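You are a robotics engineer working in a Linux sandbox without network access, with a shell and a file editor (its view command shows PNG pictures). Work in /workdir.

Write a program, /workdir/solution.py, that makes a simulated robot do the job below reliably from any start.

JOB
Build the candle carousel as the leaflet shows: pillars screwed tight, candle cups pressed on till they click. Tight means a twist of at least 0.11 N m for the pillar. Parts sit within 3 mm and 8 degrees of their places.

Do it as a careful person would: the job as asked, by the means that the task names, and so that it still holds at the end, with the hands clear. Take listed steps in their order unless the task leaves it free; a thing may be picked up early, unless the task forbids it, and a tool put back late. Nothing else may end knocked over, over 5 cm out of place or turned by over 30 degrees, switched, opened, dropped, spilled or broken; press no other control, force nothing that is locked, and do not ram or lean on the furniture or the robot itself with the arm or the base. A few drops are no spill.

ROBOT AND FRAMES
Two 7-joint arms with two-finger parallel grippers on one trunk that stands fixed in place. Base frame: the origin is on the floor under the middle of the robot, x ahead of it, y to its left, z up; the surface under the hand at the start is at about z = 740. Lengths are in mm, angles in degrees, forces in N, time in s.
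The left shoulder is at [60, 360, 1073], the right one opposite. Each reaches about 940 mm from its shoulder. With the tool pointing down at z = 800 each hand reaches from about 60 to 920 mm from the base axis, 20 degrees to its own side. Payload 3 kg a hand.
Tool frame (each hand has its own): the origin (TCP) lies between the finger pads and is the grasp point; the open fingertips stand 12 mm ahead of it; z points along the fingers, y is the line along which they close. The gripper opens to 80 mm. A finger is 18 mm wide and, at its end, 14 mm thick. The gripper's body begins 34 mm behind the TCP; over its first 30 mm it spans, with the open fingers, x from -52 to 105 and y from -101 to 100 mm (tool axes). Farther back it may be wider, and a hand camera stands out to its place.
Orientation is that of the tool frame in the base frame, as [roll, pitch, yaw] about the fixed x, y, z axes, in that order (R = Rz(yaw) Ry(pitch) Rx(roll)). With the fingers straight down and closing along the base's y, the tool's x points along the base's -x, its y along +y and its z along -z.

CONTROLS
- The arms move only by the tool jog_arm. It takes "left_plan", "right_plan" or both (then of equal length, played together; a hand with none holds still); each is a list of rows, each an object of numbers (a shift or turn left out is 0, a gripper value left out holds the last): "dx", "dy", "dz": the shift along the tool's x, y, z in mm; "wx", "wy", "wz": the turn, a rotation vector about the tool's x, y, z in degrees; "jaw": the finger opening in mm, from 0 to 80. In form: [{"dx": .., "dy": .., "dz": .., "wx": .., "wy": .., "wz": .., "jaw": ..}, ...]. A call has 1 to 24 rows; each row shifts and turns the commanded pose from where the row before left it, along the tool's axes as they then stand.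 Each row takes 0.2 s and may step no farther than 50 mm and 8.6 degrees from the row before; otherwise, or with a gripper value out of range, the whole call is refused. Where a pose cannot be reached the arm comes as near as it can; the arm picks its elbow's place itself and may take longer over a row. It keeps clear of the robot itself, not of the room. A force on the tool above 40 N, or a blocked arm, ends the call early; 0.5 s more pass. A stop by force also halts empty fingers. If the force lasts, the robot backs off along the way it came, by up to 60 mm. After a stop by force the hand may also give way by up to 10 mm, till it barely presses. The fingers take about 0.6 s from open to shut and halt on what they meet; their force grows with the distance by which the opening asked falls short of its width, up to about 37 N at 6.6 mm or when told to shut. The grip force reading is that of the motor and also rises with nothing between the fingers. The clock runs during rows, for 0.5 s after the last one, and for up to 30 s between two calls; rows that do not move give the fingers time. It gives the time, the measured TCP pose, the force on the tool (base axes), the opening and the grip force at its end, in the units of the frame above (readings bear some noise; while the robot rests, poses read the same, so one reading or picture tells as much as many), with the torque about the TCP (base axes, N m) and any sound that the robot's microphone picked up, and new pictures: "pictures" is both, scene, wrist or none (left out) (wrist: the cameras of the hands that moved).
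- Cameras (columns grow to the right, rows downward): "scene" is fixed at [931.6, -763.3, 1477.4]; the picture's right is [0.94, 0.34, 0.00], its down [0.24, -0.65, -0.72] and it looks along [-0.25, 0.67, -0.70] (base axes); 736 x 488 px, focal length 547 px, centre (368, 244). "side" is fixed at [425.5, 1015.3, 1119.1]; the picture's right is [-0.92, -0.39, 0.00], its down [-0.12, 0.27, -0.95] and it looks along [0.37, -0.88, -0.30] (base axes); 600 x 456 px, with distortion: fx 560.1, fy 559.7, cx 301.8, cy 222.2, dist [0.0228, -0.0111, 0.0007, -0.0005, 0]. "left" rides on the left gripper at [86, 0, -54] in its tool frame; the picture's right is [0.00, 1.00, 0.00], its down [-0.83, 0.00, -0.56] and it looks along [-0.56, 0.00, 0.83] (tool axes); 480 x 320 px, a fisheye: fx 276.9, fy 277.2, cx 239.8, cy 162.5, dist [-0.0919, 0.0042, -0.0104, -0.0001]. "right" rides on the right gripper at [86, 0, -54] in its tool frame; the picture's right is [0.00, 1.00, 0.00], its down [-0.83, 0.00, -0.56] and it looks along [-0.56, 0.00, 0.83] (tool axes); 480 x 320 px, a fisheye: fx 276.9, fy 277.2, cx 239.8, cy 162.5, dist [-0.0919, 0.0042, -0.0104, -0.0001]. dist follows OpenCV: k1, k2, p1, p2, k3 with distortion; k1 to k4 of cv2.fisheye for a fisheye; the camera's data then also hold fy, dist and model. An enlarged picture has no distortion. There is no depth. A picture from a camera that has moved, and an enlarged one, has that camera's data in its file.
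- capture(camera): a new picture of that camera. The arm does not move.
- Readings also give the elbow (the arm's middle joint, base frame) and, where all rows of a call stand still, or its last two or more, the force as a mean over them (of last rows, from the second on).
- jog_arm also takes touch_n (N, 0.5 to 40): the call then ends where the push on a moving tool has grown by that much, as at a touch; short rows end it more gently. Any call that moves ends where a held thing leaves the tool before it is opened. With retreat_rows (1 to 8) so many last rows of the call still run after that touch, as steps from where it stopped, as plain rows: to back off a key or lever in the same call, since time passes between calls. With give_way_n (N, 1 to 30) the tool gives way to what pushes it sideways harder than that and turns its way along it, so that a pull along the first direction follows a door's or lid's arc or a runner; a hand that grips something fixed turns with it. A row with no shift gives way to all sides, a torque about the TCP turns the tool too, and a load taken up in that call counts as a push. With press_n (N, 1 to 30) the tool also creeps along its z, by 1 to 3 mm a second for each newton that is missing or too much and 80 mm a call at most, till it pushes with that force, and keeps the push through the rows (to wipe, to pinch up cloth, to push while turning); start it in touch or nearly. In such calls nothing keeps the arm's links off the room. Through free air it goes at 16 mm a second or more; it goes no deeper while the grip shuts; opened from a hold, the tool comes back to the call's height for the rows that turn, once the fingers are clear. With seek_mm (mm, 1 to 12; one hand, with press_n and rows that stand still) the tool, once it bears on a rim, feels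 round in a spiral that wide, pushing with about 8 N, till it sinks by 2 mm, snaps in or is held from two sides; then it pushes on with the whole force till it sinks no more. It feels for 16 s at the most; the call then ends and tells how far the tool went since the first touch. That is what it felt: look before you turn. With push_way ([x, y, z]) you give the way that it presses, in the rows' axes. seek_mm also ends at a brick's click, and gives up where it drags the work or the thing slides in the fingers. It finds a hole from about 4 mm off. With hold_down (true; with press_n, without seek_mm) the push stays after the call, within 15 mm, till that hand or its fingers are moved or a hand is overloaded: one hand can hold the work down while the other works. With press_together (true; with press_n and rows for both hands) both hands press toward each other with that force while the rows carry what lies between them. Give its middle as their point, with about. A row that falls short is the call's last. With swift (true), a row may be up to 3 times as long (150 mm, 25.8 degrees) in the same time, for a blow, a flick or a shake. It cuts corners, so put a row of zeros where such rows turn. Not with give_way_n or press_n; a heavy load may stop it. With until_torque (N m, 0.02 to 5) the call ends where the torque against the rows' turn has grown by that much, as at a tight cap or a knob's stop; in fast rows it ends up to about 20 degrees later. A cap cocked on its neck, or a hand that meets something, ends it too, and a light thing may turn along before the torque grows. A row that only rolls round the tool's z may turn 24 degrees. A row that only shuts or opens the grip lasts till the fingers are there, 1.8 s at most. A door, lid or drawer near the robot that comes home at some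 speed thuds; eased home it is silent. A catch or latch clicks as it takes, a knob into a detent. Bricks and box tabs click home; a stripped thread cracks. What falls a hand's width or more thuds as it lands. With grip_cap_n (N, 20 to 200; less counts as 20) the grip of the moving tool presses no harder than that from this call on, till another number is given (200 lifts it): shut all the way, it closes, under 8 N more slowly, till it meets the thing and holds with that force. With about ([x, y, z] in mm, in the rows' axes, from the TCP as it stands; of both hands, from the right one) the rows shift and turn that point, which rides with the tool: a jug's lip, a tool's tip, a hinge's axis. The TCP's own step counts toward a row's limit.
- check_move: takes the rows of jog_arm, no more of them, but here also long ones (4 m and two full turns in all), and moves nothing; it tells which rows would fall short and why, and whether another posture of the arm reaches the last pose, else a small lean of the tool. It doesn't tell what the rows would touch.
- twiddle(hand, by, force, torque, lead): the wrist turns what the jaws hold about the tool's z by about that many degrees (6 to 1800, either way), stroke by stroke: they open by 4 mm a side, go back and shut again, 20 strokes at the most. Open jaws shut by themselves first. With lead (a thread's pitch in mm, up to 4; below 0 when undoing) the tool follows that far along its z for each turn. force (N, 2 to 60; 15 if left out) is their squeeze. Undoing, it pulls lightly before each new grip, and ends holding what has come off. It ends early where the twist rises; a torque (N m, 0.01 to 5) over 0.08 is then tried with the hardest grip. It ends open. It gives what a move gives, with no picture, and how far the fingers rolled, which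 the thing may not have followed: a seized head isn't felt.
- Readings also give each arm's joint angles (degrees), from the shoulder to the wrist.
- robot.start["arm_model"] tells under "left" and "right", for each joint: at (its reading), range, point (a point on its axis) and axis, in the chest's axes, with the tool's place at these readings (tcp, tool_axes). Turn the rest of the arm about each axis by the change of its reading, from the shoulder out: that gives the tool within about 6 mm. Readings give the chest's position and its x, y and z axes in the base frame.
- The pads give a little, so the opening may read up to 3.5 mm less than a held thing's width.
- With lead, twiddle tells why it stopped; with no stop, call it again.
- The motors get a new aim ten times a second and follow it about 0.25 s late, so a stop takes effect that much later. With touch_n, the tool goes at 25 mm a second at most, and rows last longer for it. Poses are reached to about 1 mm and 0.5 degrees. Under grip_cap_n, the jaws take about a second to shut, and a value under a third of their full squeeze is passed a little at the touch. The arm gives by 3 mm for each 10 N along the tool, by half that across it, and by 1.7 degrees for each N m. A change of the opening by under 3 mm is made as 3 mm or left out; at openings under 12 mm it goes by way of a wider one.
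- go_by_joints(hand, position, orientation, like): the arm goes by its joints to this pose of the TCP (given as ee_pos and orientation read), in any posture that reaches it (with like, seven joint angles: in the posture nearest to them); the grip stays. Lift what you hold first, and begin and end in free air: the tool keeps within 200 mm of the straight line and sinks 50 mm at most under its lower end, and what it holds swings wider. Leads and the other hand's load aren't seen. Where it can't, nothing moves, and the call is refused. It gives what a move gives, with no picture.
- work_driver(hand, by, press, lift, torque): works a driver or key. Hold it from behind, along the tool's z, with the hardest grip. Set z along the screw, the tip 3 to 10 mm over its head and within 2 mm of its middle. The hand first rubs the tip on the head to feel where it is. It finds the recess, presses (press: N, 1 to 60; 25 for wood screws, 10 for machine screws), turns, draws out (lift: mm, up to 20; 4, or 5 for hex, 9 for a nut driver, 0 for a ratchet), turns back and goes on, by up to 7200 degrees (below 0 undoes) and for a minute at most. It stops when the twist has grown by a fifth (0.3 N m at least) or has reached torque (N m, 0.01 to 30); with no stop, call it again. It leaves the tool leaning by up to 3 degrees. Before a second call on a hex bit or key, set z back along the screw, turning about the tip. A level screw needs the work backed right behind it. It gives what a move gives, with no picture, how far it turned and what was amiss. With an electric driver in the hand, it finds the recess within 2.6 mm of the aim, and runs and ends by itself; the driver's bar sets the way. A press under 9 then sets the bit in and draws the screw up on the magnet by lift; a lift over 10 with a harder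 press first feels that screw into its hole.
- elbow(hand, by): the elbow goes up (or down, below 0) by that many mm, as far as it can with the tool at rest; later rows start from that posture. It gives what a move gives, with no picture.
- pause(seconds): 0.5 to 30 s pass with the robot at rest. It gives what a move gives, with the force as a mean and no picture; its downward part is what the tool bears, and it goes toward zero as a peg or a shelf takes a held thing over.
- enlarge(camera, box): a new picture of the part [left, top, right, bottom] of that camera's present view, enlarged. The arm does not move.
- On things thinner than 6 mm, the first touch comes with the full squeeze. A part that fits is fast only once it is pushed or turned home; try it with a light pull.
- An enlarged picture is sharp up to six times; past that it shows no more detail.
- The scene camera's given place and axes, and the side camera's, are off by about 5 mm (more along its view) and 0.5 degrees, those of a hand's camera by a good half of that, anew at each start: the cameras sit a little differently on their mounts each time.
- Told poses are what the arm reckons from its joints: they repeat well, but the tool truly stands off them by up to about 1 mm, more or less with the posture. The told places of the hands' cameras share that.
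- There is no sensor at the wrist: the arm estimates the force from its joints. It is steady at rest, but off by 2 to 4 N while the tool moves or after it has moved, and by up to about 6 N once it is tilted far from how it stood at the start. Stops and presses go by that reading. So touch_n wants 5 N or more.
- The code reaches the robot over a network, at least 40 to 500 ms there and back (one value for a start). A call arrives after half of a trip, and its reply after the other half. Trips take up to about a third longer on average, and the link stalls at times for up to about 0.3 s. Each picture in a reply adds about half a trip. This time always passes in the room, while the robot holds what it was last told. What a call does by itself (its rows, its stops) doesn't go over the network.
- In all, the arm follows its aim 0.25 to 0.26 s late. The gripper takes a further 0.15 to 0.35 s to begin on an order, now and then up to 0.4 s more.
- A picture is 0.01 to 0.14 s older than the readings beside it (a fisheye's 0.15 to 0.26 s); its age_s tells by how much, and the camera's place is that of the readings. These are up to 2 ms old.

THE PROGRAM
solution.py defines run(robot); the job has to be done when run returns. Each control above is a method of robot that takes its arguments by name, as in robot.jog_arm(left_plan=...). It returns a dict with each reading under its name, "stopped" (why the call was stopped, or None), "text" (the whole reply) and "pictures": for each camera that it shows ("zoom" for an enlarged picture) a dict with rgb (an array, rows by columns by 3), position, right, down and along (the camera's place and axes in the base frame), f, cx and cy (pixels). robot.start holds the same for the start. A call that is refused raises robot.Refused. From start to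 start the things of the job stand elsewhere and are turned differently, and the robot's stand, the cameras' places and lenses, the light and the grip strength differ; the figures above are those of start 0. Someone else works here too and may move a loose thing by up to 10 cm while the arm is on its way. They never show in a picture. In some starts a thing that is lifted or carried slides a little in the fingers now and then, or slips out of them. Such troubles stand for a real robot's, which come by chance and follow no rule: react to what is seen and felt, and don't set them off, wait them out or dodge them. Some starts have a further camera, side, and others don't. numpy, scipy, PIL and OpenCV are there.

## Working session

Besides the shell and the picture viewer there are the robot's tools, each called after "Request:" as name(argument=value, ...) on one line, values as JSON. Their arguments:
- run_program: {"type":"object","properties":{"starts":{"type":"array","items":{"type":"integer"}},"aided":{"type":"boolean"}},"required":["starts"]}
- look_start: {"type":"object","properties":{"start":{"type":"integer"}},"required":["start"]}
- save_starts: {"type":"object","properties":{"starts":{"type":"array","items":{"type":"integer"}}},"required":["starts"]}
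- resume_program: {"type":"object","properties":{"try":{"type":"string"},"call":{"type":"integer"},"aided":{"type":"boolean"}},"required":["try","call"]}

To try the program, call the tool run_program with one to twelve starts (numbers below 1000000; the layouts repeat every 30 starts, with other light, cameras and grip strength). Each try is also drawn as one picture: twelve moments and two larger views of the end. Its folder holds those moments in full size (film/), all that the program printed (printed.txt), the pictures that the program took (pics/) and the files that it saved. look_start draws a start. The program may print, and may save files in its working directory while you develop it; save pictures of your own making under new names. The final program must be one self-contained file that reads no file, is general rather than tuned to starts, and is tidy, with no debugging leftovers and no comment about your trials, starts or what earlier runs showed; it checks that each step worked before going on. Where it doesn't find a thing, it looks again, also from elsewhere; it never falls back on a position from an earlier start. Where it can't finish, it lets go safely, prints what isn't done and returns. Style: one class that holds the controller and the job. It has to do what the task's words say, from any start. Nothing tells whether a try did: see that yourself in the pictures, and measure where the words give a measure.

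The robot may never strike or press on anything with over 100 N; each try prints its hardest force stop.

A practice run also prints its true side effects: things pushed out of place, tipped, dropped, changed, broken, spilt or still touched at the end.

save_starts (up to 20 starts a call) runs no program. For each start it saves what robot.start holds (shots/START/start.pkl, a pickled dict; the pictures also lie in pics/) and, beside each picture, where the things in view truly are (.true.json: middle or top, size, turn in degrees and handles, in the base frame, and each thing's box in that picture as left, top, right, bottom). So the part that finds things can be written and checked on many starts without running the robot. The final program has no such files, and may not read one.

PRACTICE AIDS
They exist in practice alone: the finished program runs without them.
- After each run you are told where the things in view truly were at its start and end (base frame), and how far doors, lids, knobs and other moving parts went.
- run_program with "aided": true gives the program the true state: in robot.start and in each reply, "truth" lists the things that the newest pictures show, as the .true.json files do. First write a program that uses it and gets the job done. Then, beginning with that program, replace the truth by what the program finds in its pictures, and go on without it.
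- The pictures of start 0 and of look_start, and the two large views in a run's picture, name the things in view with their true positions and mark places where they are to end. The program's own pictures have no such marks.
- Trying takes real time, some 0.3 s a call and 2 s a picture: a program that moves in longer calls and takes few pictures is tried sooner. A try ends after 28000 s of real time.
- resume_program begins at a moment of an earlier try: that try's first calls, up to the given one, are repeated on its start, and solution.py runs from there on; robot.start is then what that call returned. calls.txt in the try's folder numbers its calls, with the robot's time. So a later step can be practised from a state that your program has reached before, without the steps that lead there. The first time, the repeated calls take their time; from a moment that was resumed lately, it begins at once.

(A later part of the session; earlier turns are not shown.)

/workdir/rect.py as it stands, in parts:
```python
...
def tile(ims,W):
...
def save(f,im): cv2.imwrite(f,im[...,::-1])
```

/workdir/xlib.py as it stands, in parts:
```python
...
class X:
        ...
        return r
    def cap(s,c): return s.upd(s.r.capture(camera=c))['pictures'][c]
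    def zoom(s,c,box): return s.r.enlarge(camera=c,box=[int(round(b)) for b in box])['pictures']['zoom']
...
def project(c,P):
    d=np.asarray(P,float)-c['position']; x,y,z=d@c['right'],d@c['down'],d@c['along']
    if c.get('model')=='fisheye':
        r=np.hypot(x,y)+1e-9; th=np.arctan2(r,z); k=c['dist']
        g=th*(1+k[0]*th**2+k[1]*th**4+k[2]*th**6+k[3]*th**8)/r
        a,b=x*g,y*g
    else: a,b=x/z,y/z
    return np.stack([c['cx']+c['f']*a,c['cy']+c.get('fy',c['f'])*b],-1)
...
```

View /tmp/a.png

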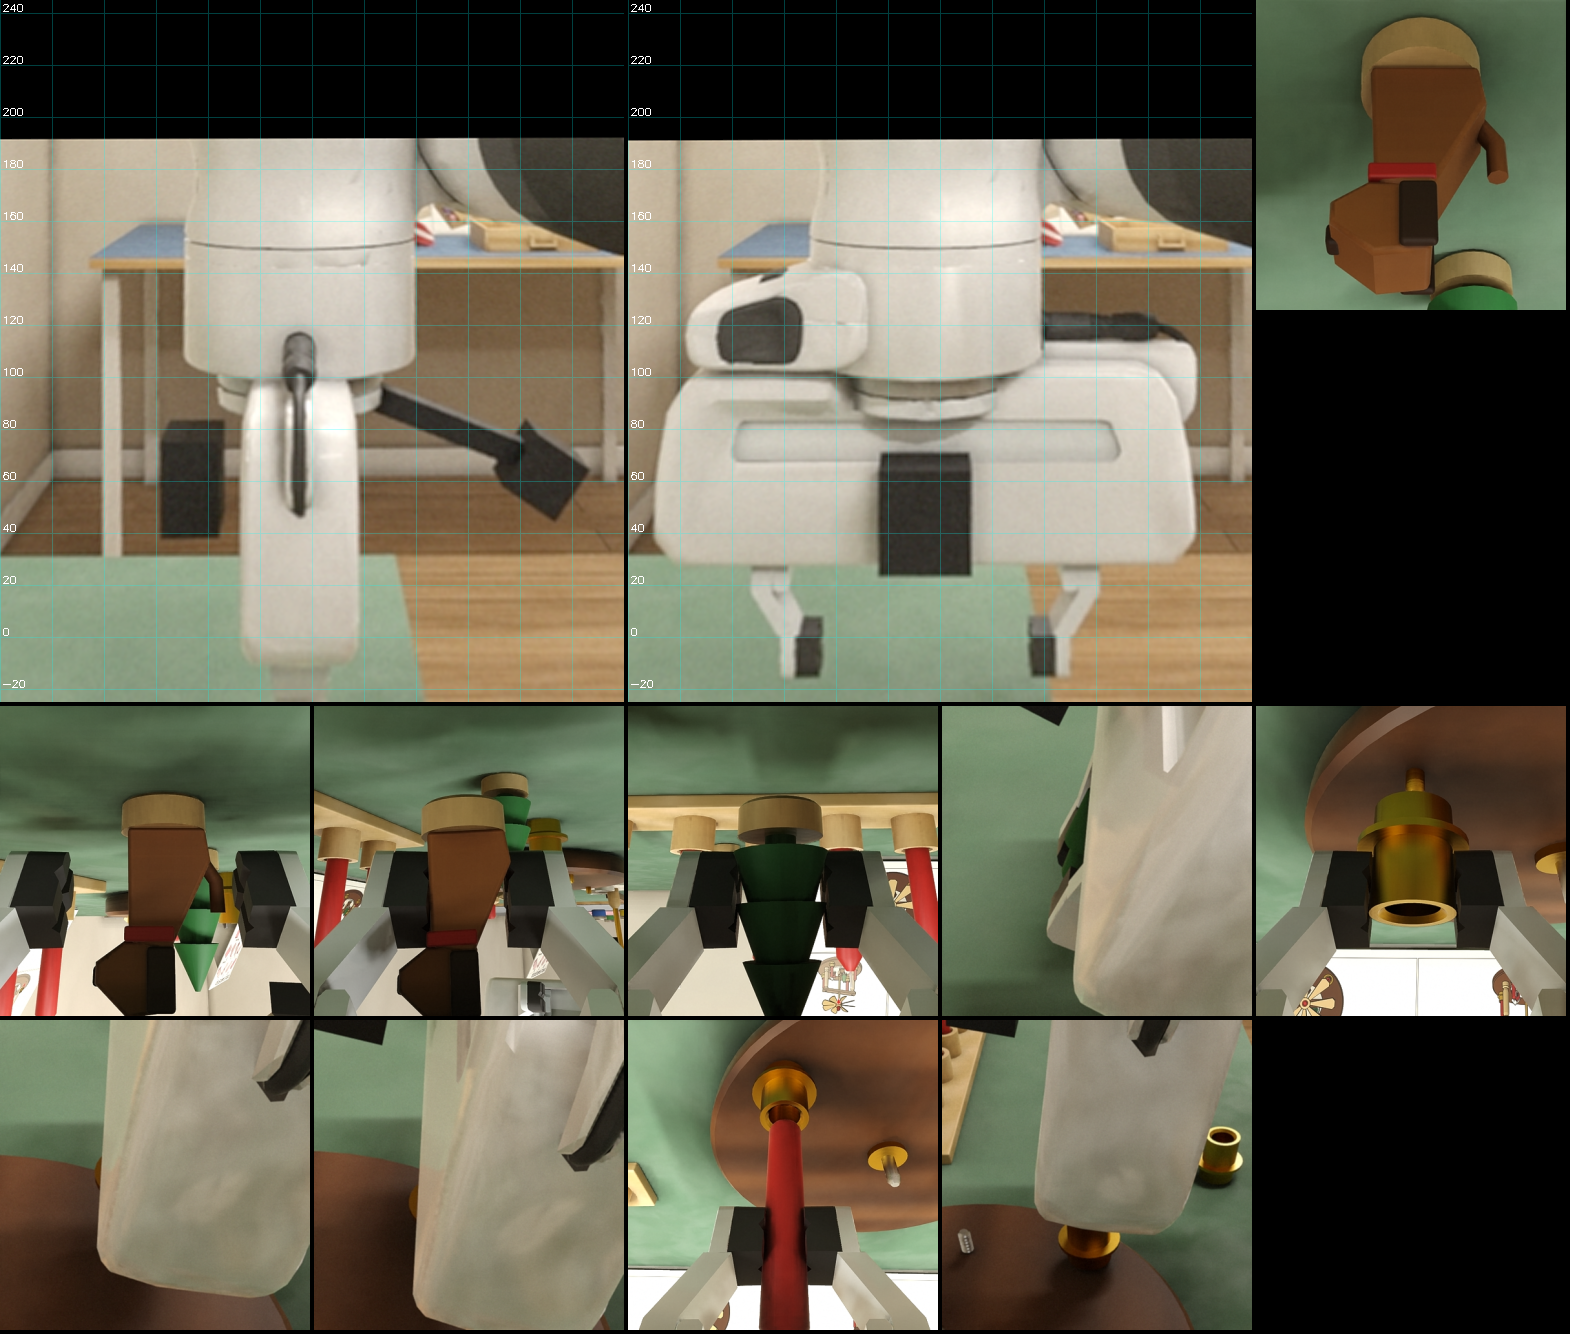

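```bash
cd /workdir; cat > /tmp/c.py <<'E'
import sys; sys.path.insert(0,'/workdir')
import pickle,json,glob,numpy as np,cv2
from xlib import project
from rect import save,tile
xs=np.arange(400,1300,4.);ys=np.arange(800,-800,-4.)
G=np.stack(np.broadcast_arrays(xs[::-1,None],ys[None,:],740.),-1)
ims=[]
for i in range(30):
    s=pickle.load(open(f'shots/{i}/start.pkl','rb'))
    o=[]
    for c in ('left','right','scene'):
        p=s['pictures'][c]; uv=project(p,G.reshape(-1,3)).reshape(*G.shape[:2],2).astype(np.float32)-.5
        im=cv2.remap(p['rgb'],uv[...,0],uv[...,1],cv2.INTER_LINEAR); o.append(im)
    m=np.hstack([o[0][:,:200],o[1][:,200:]])
    f=lambda im:np.median(im[(G[...,0]>600)&(G[...,0]<900)&(abs(G[...,1])<500)&(im.sum(2)>30)&(im[...,1]>im[...,0])],0)
    print(i,f(o[0]),f(o[1]),f(o[2]),s['pictures']['left']['f'],s['pictures']['right']['f'],list(s['pictures'])[3:])
    cv2.putText(m,str(i),(3,15),0,.5,(255,255,0),1)
    for x in (500,900): cv2.line(m,(0,int((1296-x)/4)),(400,int((1296-x)/4)),(0,255,255),1)
    ims.append(m)
save('/tmp/a.png',tile(ims,1620))
E
python3 /tmp/c.py
```

```text
0 [ 83. 108.  92.] [ 92. 117.  94.] [ 92. 108.  86.] 276.9 276.9 ['side']
1 [114. 130.  98.] [84. 98. 73.] [102. 122.  95.] 276.9 276.9 ['side']
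2 [ 95. 113.  88.] [ 91. 113.  86.] [ 85. 106.  83.] 276.9 276.9 ['side']
3 [109. 129.  98.] [106. 130. 101.] [ 92. 111.  87.] 276.9 276.9 ['side']
4 [ 97. 118.  94.] [ 84. 111.  91.] [ 90. 111.  89.] 276.9 276.9 ['side']
5 [ 93. 115.  94.] [ 84. 101.  80.] [ 93. 117.  96.] 276.9 276.9 ['side']
6 [ 98. 121.  93.] [123. 144. 107.] [ 99. 120.  93.] 276.9 276.9 ['side']
7 [84. 97. 72.] [ 87. 113.  89.] [ 85. 106.  83.] 276.9 276.9 ['side']
8 [ 97. 126. 105.] [ 96. 115.  88.] [ 97. 117.  91.] 276.9 276.9 ['side']
9 [ 92. 113.  85.] [ 93. 113.  84.] [ 92. 110.  85.] 276.9 276.9 ['side']
10 [101. 126. 102.] [ 99. 121.  92.] [ 92. 111.  85.] 276.9 276.9 ['side']
11 [ 91. 111.  86.] [104. 126.  96.] [ 86. 107.  85.] 276.9 276.9 ['side']
12 [ 91. 114.  88.] [111. 136. 105.] [111. 129.  98.] 276.9 276.9 ['side']
13 [ 95. 117.  93.] [ 89. 110.  82.] [106. 125.  96.] 276.9 276.9 ['side']
14 [102. 123.  94.] [ 96. 118.  92.] [100.  120.   96.5] 276.9 276.9 ['side']
15 [ 94. 114.  87.] [103. 121.  90.] [ 97. 118.  91.] 276.9 276.9 ['side']
16 [104. 122.  95.] [ 96. 120.  94.] [100. 121.  96.] 276.9 276.9 ['side']
17 [77. 93. 69.] [72. 86. 65.] [67. 83. 68.] 276.9 276.9 ['side']
18 [109. 134. 105.] [ 93. 115.  89.] [ 98. 121.  96.] 276.9 276.9 ['side']
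19 [ 91. 113.  84.] [ 94. 114.  88.] [ 87. 106.  81.] 276.9 276.9 ['side']
20 [104. 126.  97.] [105. 125.  95.] [ 91. 107.  80.] 276.9 276.9 ['side']
21 [110. 132. 101.] [ 81. 101.  76.] [ 91. 112.  88.] 276.9 276.9 ['side']
22 [100. 120.  90.] [ 95. 115.  84.] [77. 94. 70.] 276.9 276.9 ['side']
23 [ 96. 120.  93.] [ 84. 104.  81.] [101. 122.  96.] 276.9 276.9 ['side']
24 [100. 118.  91.] [ 97. 117.  91.] [ 94. 112.  87.] 276.9 276.9 ['side']
25 [104. 131. 106.] [ 88. 107.  83.] [ 98. 121.  96.] 276.9 276.9 ['side']
26 [ 88. 108.  84.] [76. 97. 76.] [102. 127. 102.] 276.9 276.9 ['side']
27 [ 93. 116.  91.] [ 83. 101.  78.] [ 97. 119.  95.] 276.9 276.9 ['side']
28 [79. 97. 76.] [ 91. 110.  87.] [ 93. 113.  87.] 276.9 276.9 ['side']
29 [ 97. 119.  90.] [102. 122.  92.] [103. 118.  87.] 276.9 276.9 ['side']
```

View /tmp/a.png

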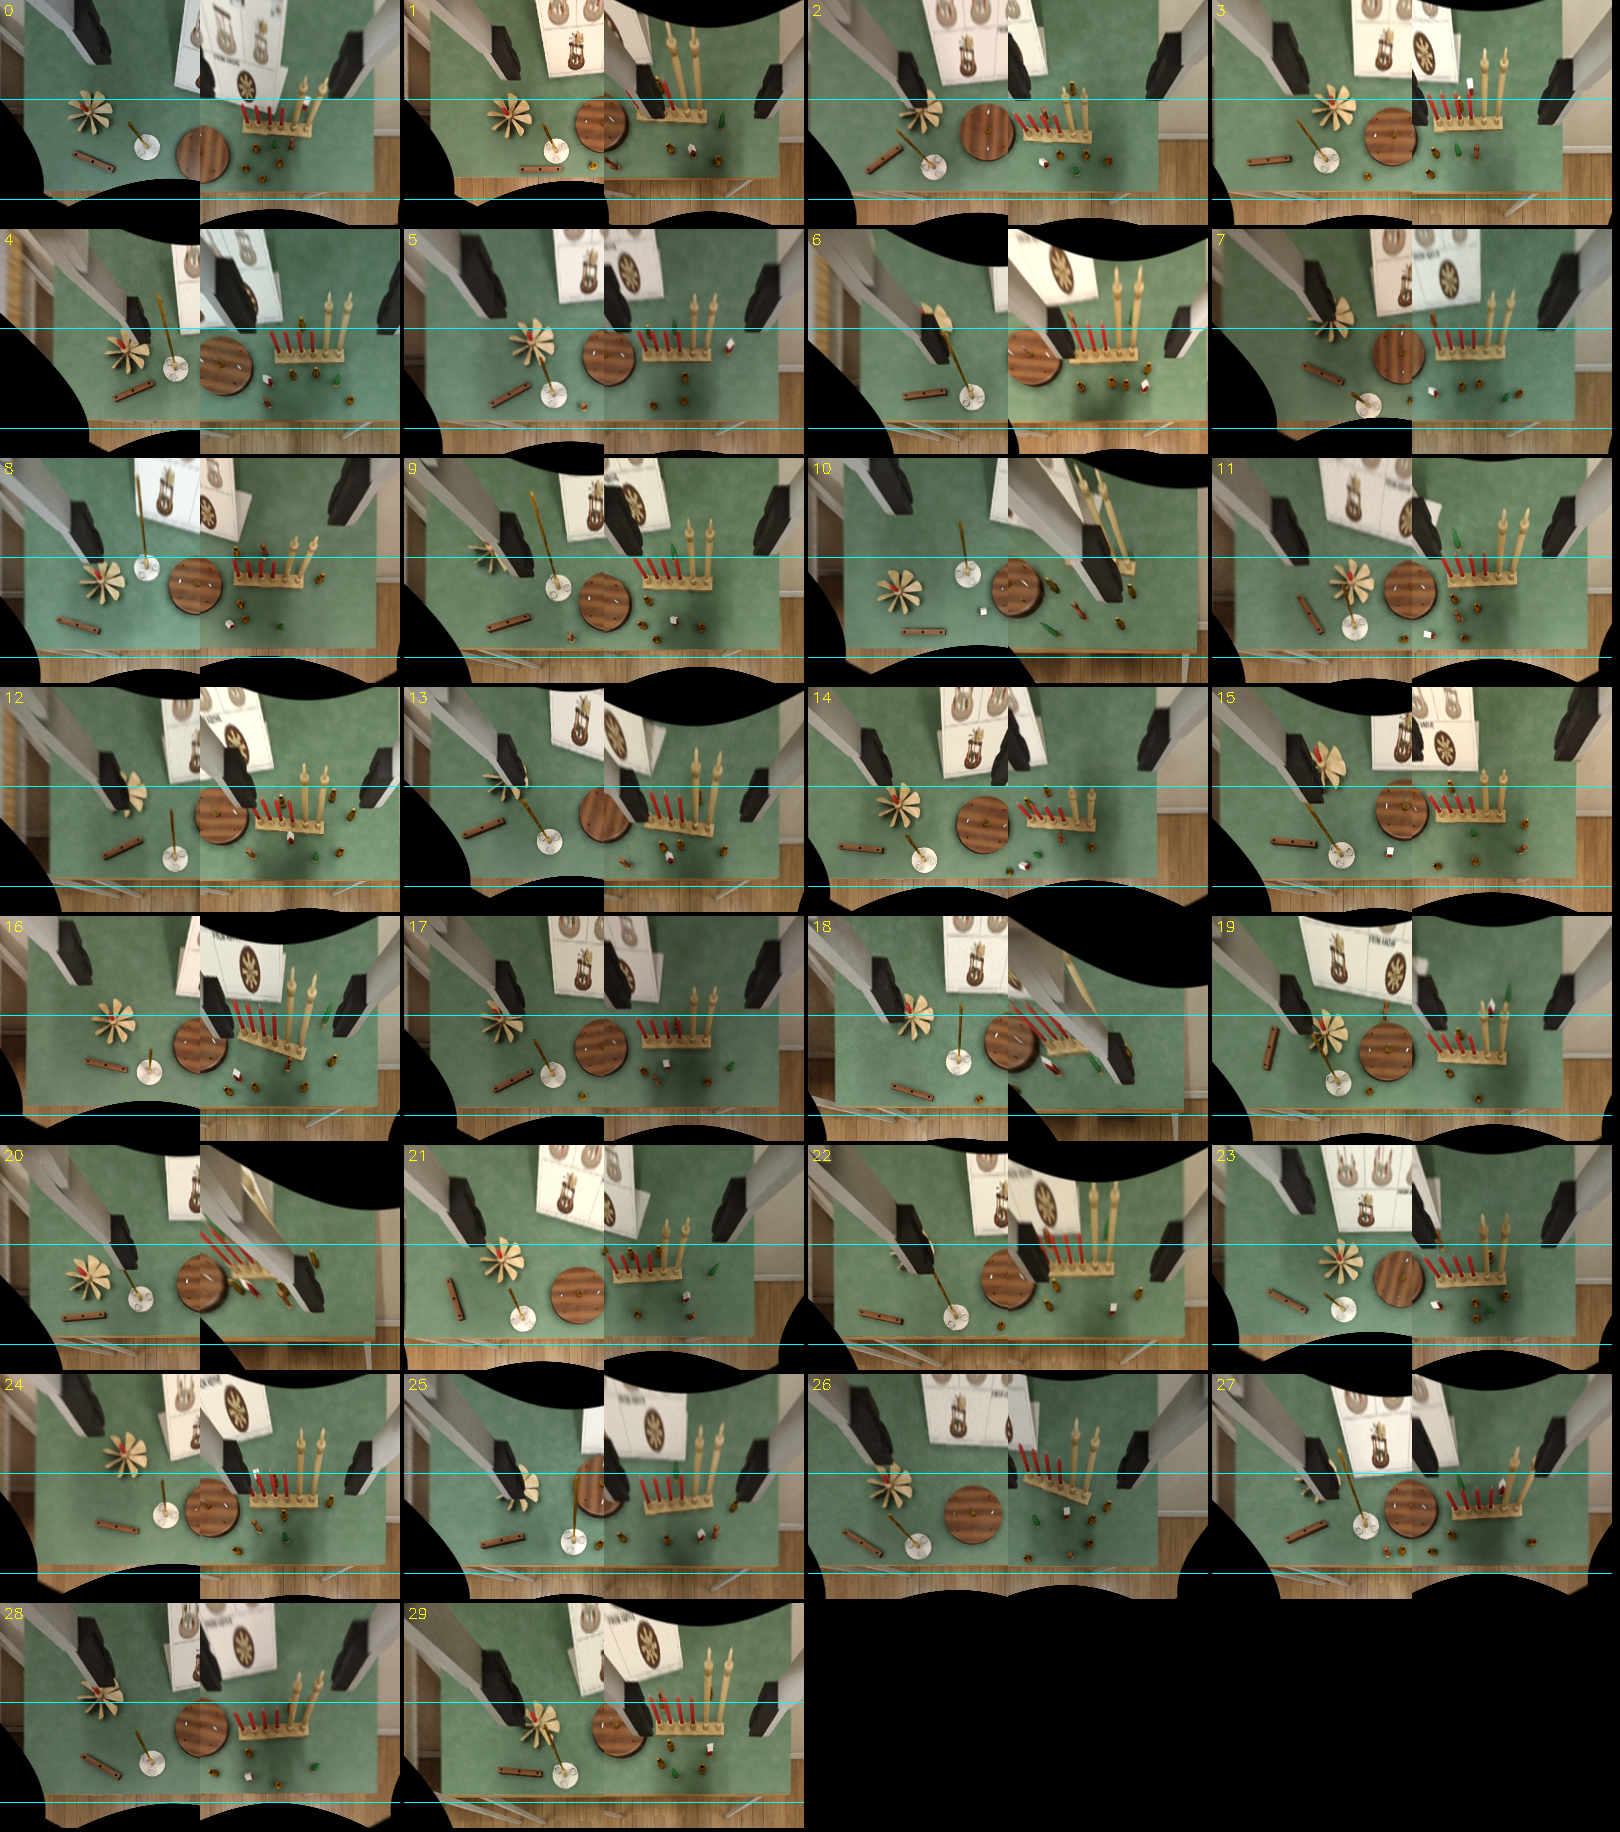

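```bash
cd /workdir && ls && cat xlib.py && cat rect.py && cat mont.py && ls runs shots | head -80
```

```text
e1.py
mont.py
pics
rect.py
runs
shots
solution.py
start0
xlib.py
import numpy as np
from scipy.spatial.transform import Rotation as Rot, Slerp
def tool(az,tilt=0):
    """az: direction of tool x (camera side) in plan; tilt: fingers lean toward az"""
    a,t=np.radians([az,tilt]); h=np.array([np.cos(a),np.sin(a),0]); up=np.array([0,0,1.])
    z=h*np.sin(t)-up*np.cos(t); x=h*np.cos(t)+up*np.sin(t)
    return np.column_stack([x,np.cross(z,x),z])
class X:
    def __init__(s,robot):
        s.r=robot; s.st=dict(robot.start); s.n=0
    def upd(s,r,what=''):
        s.st.update(r); s.n+=1
        if r.get('stopped'): print('  STOP',what,r['stopped'])
        return r
    def pose(s,h):
        return np.array(s.st[h+'_ee_pos'],float),Rot.from_euler('xyz',s.st[h+'_orientation'],degrees=True).as_matrix()
    def rows(s,h,wps,step=40,turn=8):
        p,R=s.pose(h); out=[]
        for q,Q in wps:
            q=np.array(q,float); Q=R if Q is None else Q
            rv=Rot.from_matrix(R.T@Q).as_rotvec(degrees=True)
            n=int(max(1,np.ceil(np.linalg.norm(q-p)/step),np.ceil(np.linalg.norm(rv)/turn)))
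            d=(q-p)/n
            for i in range(n):
                l=R.T@d; out.append(dict(dx=l[0],dy=l[1],dz=l[2],wx=rv[0]/n,wy=rv[1]/n,wz=rv[2]/n))
                R=R@Rot.from_rotvec(rv/n,degrees=True).as_matrix()
            p=q
        return [{k:float(v) for k,v in r.items()} for r in out]
    def go(s,h,p,R=None,jaw=None,step=40,via=(),**kw):
        rows=s.rows(h,list(via)+[(p,R)],step)
        if jaw is not None: rows[0]['jaw']=jaw
        for i in range(0,len(rows),24):
            r=s.upd(s.r.jog_arm(**{h+'_plan':rows[i:i+24]},**kw),'go')
            if r['stopped']: break
        q,Q=s.pose(h)
        print('go',h,np.round(p,1),'err',np.round(q-p,1),None if R is None else np.round(Rot.from_matrix(Q@R.T).as_rotvec(degrees=True),2),'F',s.st[h+'_wrist_force'],'M',s.st[h+'_moment'],'j',s.st[h+'_joint angles'],'t',s.st['time_s'])
        return r
    def jaw(s,h,w,**kw):
        r=s.upd(s.r.jog_arm(**{h+'_plan':[dict(jaw=w)]},**kw))
        print('jaw',h,w,s.st[h+'_opening'],s.st[h+'_grip_force'],'F',s.st[h+'_wrist_force'])
        return r
    def cap(s,c): return s.upd(s.r.capture(camera=c))['pictures'][c]
    def zoom(s,c,box): return s.r.enlarge(camera=c,box=[int(round(b)) for b in box])['pictures']['zoom']
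    def things(s,n): return [t for t in s.truth if t['name']==n]
    def cam(s,h):
        p,R=s.pose(h)
        c=dict(s.r.start['pictures'][h]); c['position']=p+R@[86.2,0,-54.3]
        c['right']=R@[0,1,0]; c['down']=R@[-.8274,0,-.5617]; c['along']=R@[-.5617,0,.8274]
        return c
    def zoom_at(s,c,P,half):
        cam=s.cam(c) if c in('left','right') else s.r.start['pictures'][c]
        u,v=project(cam,np.array([P],float))[0]
        H,W=cam['rgb'].shape[:2]
        u=np.clip(u,half,W-half);v=np.clip(v,half,H-half)
        return s.zoom(c,[u-half,v-half,u+half,v+half])
def project(c,P):
    d=np.asarray(P,float)-c['position']; x,y,z=d@c['right'],d@c['down'],d@c['along']
    if c.get('model')=='fisheye':
        r=np.hypot(x,y)+1e-9; th=np.arctan2(r,z); k=c['dist']
        g=th*(1+k[0]*th**2+k[1]*th**4+k[2]*th**6+k[3]*th**8)/r
        a,b=x*g,y*g
    else: a,b=x/z,y/z
    return np.stack([c['cx']+c['f']*a,c['cy']+c.get('fy',c['f'])*b],-1)
def brief(r,h):
    return ' | '.join(l.replace(h+'_','') for l in r['text'].split('\n') if not any(l.startswith(k) for k in ('chest','left' if h=='right' else 'right',h+'_elbow',h+'_joint',h+' joints')))
import numpy as np, cv2
from xlib import project
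def rect(c,P,w,h,s,top=False,grid=10,ztab=740):
    P=np.array(P,float)
    if top: e1=np.array([0,-1.,0]); e2=np.array([1.,0,0])
    else:
        d=P-c['position']; d[2]=0; d/=np.linalg.norm(d); e1=np.array([d[1],-d[0],0]); e2=np.array([0,0,1.])
    a=(np.arange(int(w*s))/s-w/2); b=(h/2-np.arange(int(h*s))/s)
    Q=P+a[None,:,None]*e1+b[:,None,None]*e2
    uv=project(c,Q.reshape(-1,3)).reshape(len(b),len(a),2).astype(np.float32)-0.5
    im=cv2.remap(c['rgb'],uv[...,0],uv[...,1],cv2.INTER_CUBIC)
    im=(255*(im/255.)**0.75).astype(np.uint8)
    o=im.copy(); z0=0 if top else P[2]-ztab
    for g in np.arange(-300,300,grid):
        u=int(round((g+w/2)*s)); v=int(round((h/2-(g-z0))*s))
        cv2.line(o,(u,0),(u,len(b)),(0,255,255),1); cv2.line(o,(0,v),(len(a),v),(0,255,255),1)
        cv2.putText(im,str(g),(2,v-2),0,.35,(255,255,255),1);cv2.putText(o,str(g),(2,v-2),0,.35,(255,255,255),1)
    return cv2.addWeighted(im,.75,o,.25,0)
def tile(ims,W):
    rows=[];cur=[];x=0
    for i in ims:
        if x+i.shape[1]>W and cur: rows.append(cur);cur=[];x=0
        cur.append(i);x+=i.shape[1]+4
    rows.append(cur)
    H=sum(max(i.shape[0] for i in r)+4 for r in rows); M=np.zeros((H,W,3),np.uint8);y=0
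    for r in rows:
        x=0
        for i in r: M[y:y+i.shape[0],x:x+i.shape[1]]=i[:,:W]; x+=i.shape[1]+4
        y+=max(i.shape[0] for i in r)+4
    return M
def save(f,im): cv2.imwrite(f,im[...,::-1])
import sys, numpy as np
from PIL import Image, ImageDraw
out=sys.argv[1]; cols=int(sys.argv[2]); sc=float(sys.argv[3]); fs=sys.argv[4:]
ims=[Image.open(f).convert('RGB') for f in fs]
ims=[i.resize((int(i.width*sc),int(i.height*sc)),Image.LANCZOS) if sc!=1 else i for i in ims]
w=max(i.width for i in ims);h=max(i.height for i in ims)
rows=(len(ims)+cols-1)//cols
M=Image.new('RGB',(w*cols,h*rows))
for k,i in enumerate(ims):
    ImageDraw.Draw(i).text((3,3),'/'.join(fs[k].split('/')[-3:]).replace('/pics','').replace('.png',''),fill=(255,255,0))
    M.paste(i,(k%cols*w,k//cols*h))
M.save(out)
runs:
003_start3
004_start3
005_start3
006_start3
007_start25
008_start3
009_start3
010_start3
010_start33
010_start63
011_start3

shots:
0
1
10
11
12
13
14
15
16
17
18
19
2
20
21
22
23
24
25
26
27
28
29
3
4
5
6
7
8
9
```

```bash
cd /workdir && cat e1.py && ls -R shots/0 && cat shots/0/pics/000_scene.true.json | head -120
```

```text
import pickle
def run(robot):
    x=X(robot); x.truth=robot.start['truth']; S={}
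    def shot(name,h,P,half): S[name]=(x.zoom_at(h,P,half),P)
    def true(n):
        x.cap('scene'); print('   TRUE',[(q['centre'],q['yaw'],q['tilt']) for q in x.st['truth'] if n in q['name']])
    def down(T): return [float(v) for v in T.T@[0,0,-1]]
    h='right'
    x.go(h,[600,-220,850],tool(180))
    x.go('left',[600,180,960],tool(270,85),via=[([560,220,1000],tool(270))])
    shot('hand_side','left',[600,-220,960],110)
    x.go(h,[600,-220,850],tool(270))
    shot('hand_front','left',[600,-220,960],110)
    x.go('left',[660,-20,850],tool(270,75))
    # dog, front to back
    T=tool(249,-30)
    x.go(h,[668,-257,850],T,jaw=44)
    shot('dog','right',[668,-257,764],50)
    x.go(h,[668,-257,765],T)
    shot('dog0','right',[668,-257,764],90)
    x.jaw(h,0)
    x.go(h,[668,-257,800])
    shot('dog1','right',[668,-257,799],90); true('dog ')
    x.go(h,[668,-257,765.5]); x.jaw(h,40); x.go(h,[668,-257,850]); true('dog ')
    T=tool(180,-30)
    x.go(h,[678,-186,764],T,jaw=40,via=[([678,-186,850],T)])
    x.jaw(h,0)
    x.go(h,[678,-186,800])
    shot('tree1','right',[678,-186,799],90); shot('tree2','left',[678,-186,799],50); true('tree')
    x.go(h,[678,-186,764.5]); x.jaw(h,40); x.go(h,[678,-186,850])
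    x.go('left',[675,190,850],tool(270,75))
    T=tool(180,-15)
    x.go(h,[676,-97,766],T,jaw=40,via=[([676,-97,850],T)])
    x.jaw(h,0)
    x.go(h,[675.6,21.2,800],via=[([676,-97,810],T),([675.6,21.2,810],T)])
    shot('cup1','right',[675.6,21.2,790],90); shot('cup2','left',[675.6,21.2,780],50)
    x.go(h,[675.6,21.2,783],touch_n=6); print(brief(x.st,h))
    for i in range(4):
        p,R=x.pose(h); x.go(h,p-[0,0,2.5]); print(brief(x.st,h))
        if 'click' in x.st['text'] or x.st['stopped']: break
    shot('cup3','left',[675.6,21.2,780],50)
    x.jaw(h,34); x.go(h,[675.6,21.2,900]); true('cup')
    T=tool(180,-10)
    x.go(h,[795,-111,798],T,jaw=26,via=[([795,-111,900],T)])
    x.jaw(h,0)
    x.go(h,[675.6,21.2,845],via=[([795,-111,900],T),([675.6,21.2,900],T)])
    shot('candle1','right',[675.6,21.2,810],110)
    x.go(h,[675.6,21.2,815],touch_n=6); print(brief(x.st,h))
    shot('candle2','left',[675.6,21.2,800],70)
    x.jaw(h,26); x.go(h,[675.6,21.2,900]); true('red')
    pickle.dump(S,open('dims.pkl','wb'))
    print('.'*2500)
shots/0:
pics
start.pkl

shots/0/pics:
000_left.json
000_left.png
000_left.true.json
000_right.json
000_right.png
000_right.true.json
000_scene.json
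000_scene.png
000_scene.true.json
000_side.json
000_side.png
000_side.true.json
{"time_s": 0.0, "things": [{"name": "carousel base", "centre": [673.0, -16.0, 761.0], "size": [220.0, 220.0, 43.0], "yaw": 176.0, "tilt": 0, "foot_top_z": [740.0, 783.0], "box": [322, 189, 434, 270]}, {"name": "carousel platter", "centre": [708.0, 209.0, 825.0], "size": [100.0, 100.0, 170.0], "yaw": 103.0, "tilt": 0, "foot_top_z": [740.0, 910.0], "box": [403, 102, 449, 184]}, {"name": "dog figure", "centre": [706.0, -363.0, 763.0], "size": [26.0, 22.0, 47.0], "yaw": 32.0, "tilt": 0, "foot_top_z": [740.0, 787.0], "box": [311, 358, 331, 385]}, {"name": "doghouse figure", "centre": [859.0, -418.0, 762.0], "size": [26.0, 22.0, 44.0], "yaw": 158.0, "tilt": 0, "foot_top_z": [740.0, 784.0], "box": [397, 423, 420, 451]}, {"name": "fir tree figure", "centre": [706.0, -300.0, 766.0], "size": [24.0, 24.0, 52.0], "yaw": -66.0, "tilt": 0, "foot_top_z": [740.0, 792.0], "box": [331, 327, 346, 352]}, {"name": "crossbeam", "centre": [650.0, 417.0, 746.0], "size": [170.0, 22.0, 12.0], "yaw": -113.0, "tilt": 0, "foot_top_z": [740.0, 752.0], "box": [401, 101, 450, 134]}, {"name": "fan wheel", "centre": [837.0, 426.0, 765.0], "size": [170.0, 170.0, 50.0], "yaw": -32.0, "tilt": 0, "foot_top_z": [740.0, 790.0], "box": [467, 106, 538, 147]}, {"name": "red candle", "centre": [787.0, -199.0, 786.0], "size": [13.0, 13.0, 76.0], "yaw": -94.0, "tilt": 0, "foot_top_z": [748.0, 824.0], "box": [402, 280, 412, 309]}, {"name": "red candle", "centre": [785.0, -241.0, 786.0], "size": [13.0, 13.0, 76.0], "yaw": -94.0, "tilt": 0, "foot_top_z": [748.0, 824.0], "box": [393, 297, 402, 327]}, {"name": "red candle", "centre": [782.0, -282.0, 786.0], "size": [13.0, 13.0, 76.0], "yaw": -94.0, "tilt": 0, "foot_top_z": [748.0, 824.0], "box":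 [383, 317, 392, 347]}, {"name": "red candle", "centre": [779.0, -324.0, 786.0], "size": [13.0, 13.0, 76.0], "yaw": -94.0, "tilt": 0, "foot_top_z": [748.0, 824.0], "box": [372, 338, 381, 368]}, {"name": "pillar", "centre": [776.0, -372.0, 819.0], "size": [22.0, 22.0, 143.0], "yaw": -4.0, "tilt": 0, "foot_top_z": [748.0, 891.0], "box": [355, 337, 371, 402]}, {"name": "pillar", "centre": [773.0, -422.0, 819.0], "size": [22.0, 22.0, 143.0], "yaw": -4.0, "tilt": 0, "foot_top_z": [748.0, 891.0], "box": [338, 367, 357, 431]}, {"name": "candle cup", "centre": [697.0, -230.0, 754.0], "size": [30.0, 30.0, 28.0], "yaw": 150.0, "tilt": 0, "foot_top_z": [740.0, 768.0], "box": [341, 298, 358, 319]}, {"name": "candle cup", "centre": [620.0, -188.0, 754.0], "size": [30.0, 30.0, 28.0], "yaw": 42.0, "tilt": 0, "foot_top_z": [740.0, 768.0], "box": [309, 270, 326, 289]}, {"name": "candle cup", "centre": [579.0, -253.0, 754.0], "size": [30.0, 30.0, 28.0], "yaw": 61.0, "tilt": 0, "foot_top_z": [740.0, 768.0], "box": [272, 290, 290, 310]}]}
```

View /workdir/start0/pics/000_scene.png

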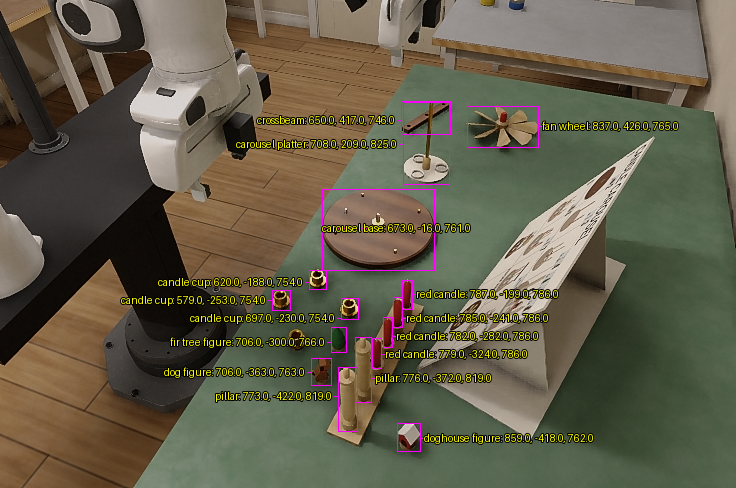

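```bash
cd /workdir && python3 mont.py pics/m0.png 4 1 shots/{0,1,2,3}/pics/000_{left,right}.png && python3 - <<'E'
import pickle,numpy as np
from rect import *
d=pickle.load(open('runs/006_start3/dims.pkl','rb'))
print(list(d))
ims=[cv2.resize(v[0]['rgb'],(300,300)) for k,v in d.items()]
save('pics/m1.png',tile(ims,1830))
d=pickle.load(open('runs/011_start3/dims.pkl','rb'))
print(list(d))
ims=[cv2.resize(v[0]['rgb'],(360,360)) for k,v in d.items()]
save('pics/m2.png',tile(ims,1830))
E
```

```text
['cup', 'tree', 'dog', 'candle', 'pillar_lo', 'pillar_hi', 'pillar_all', 'rack_top', 'dog_top', 'house', 'pad', 'pin', 'base', 'stud', 'platter_lo', 'platter_hi', 'fan', 'fanhub', 'beam_side', 'platter_top', 'beam_top', 'base_top', 'cup_top']
['hand_side', 'hand_front', 'dog', 'dog0', 'dog1', 'tree1', 'tree2', 'cup1', 'cup2', 'cup3', 'candle1', 'candle2']
```

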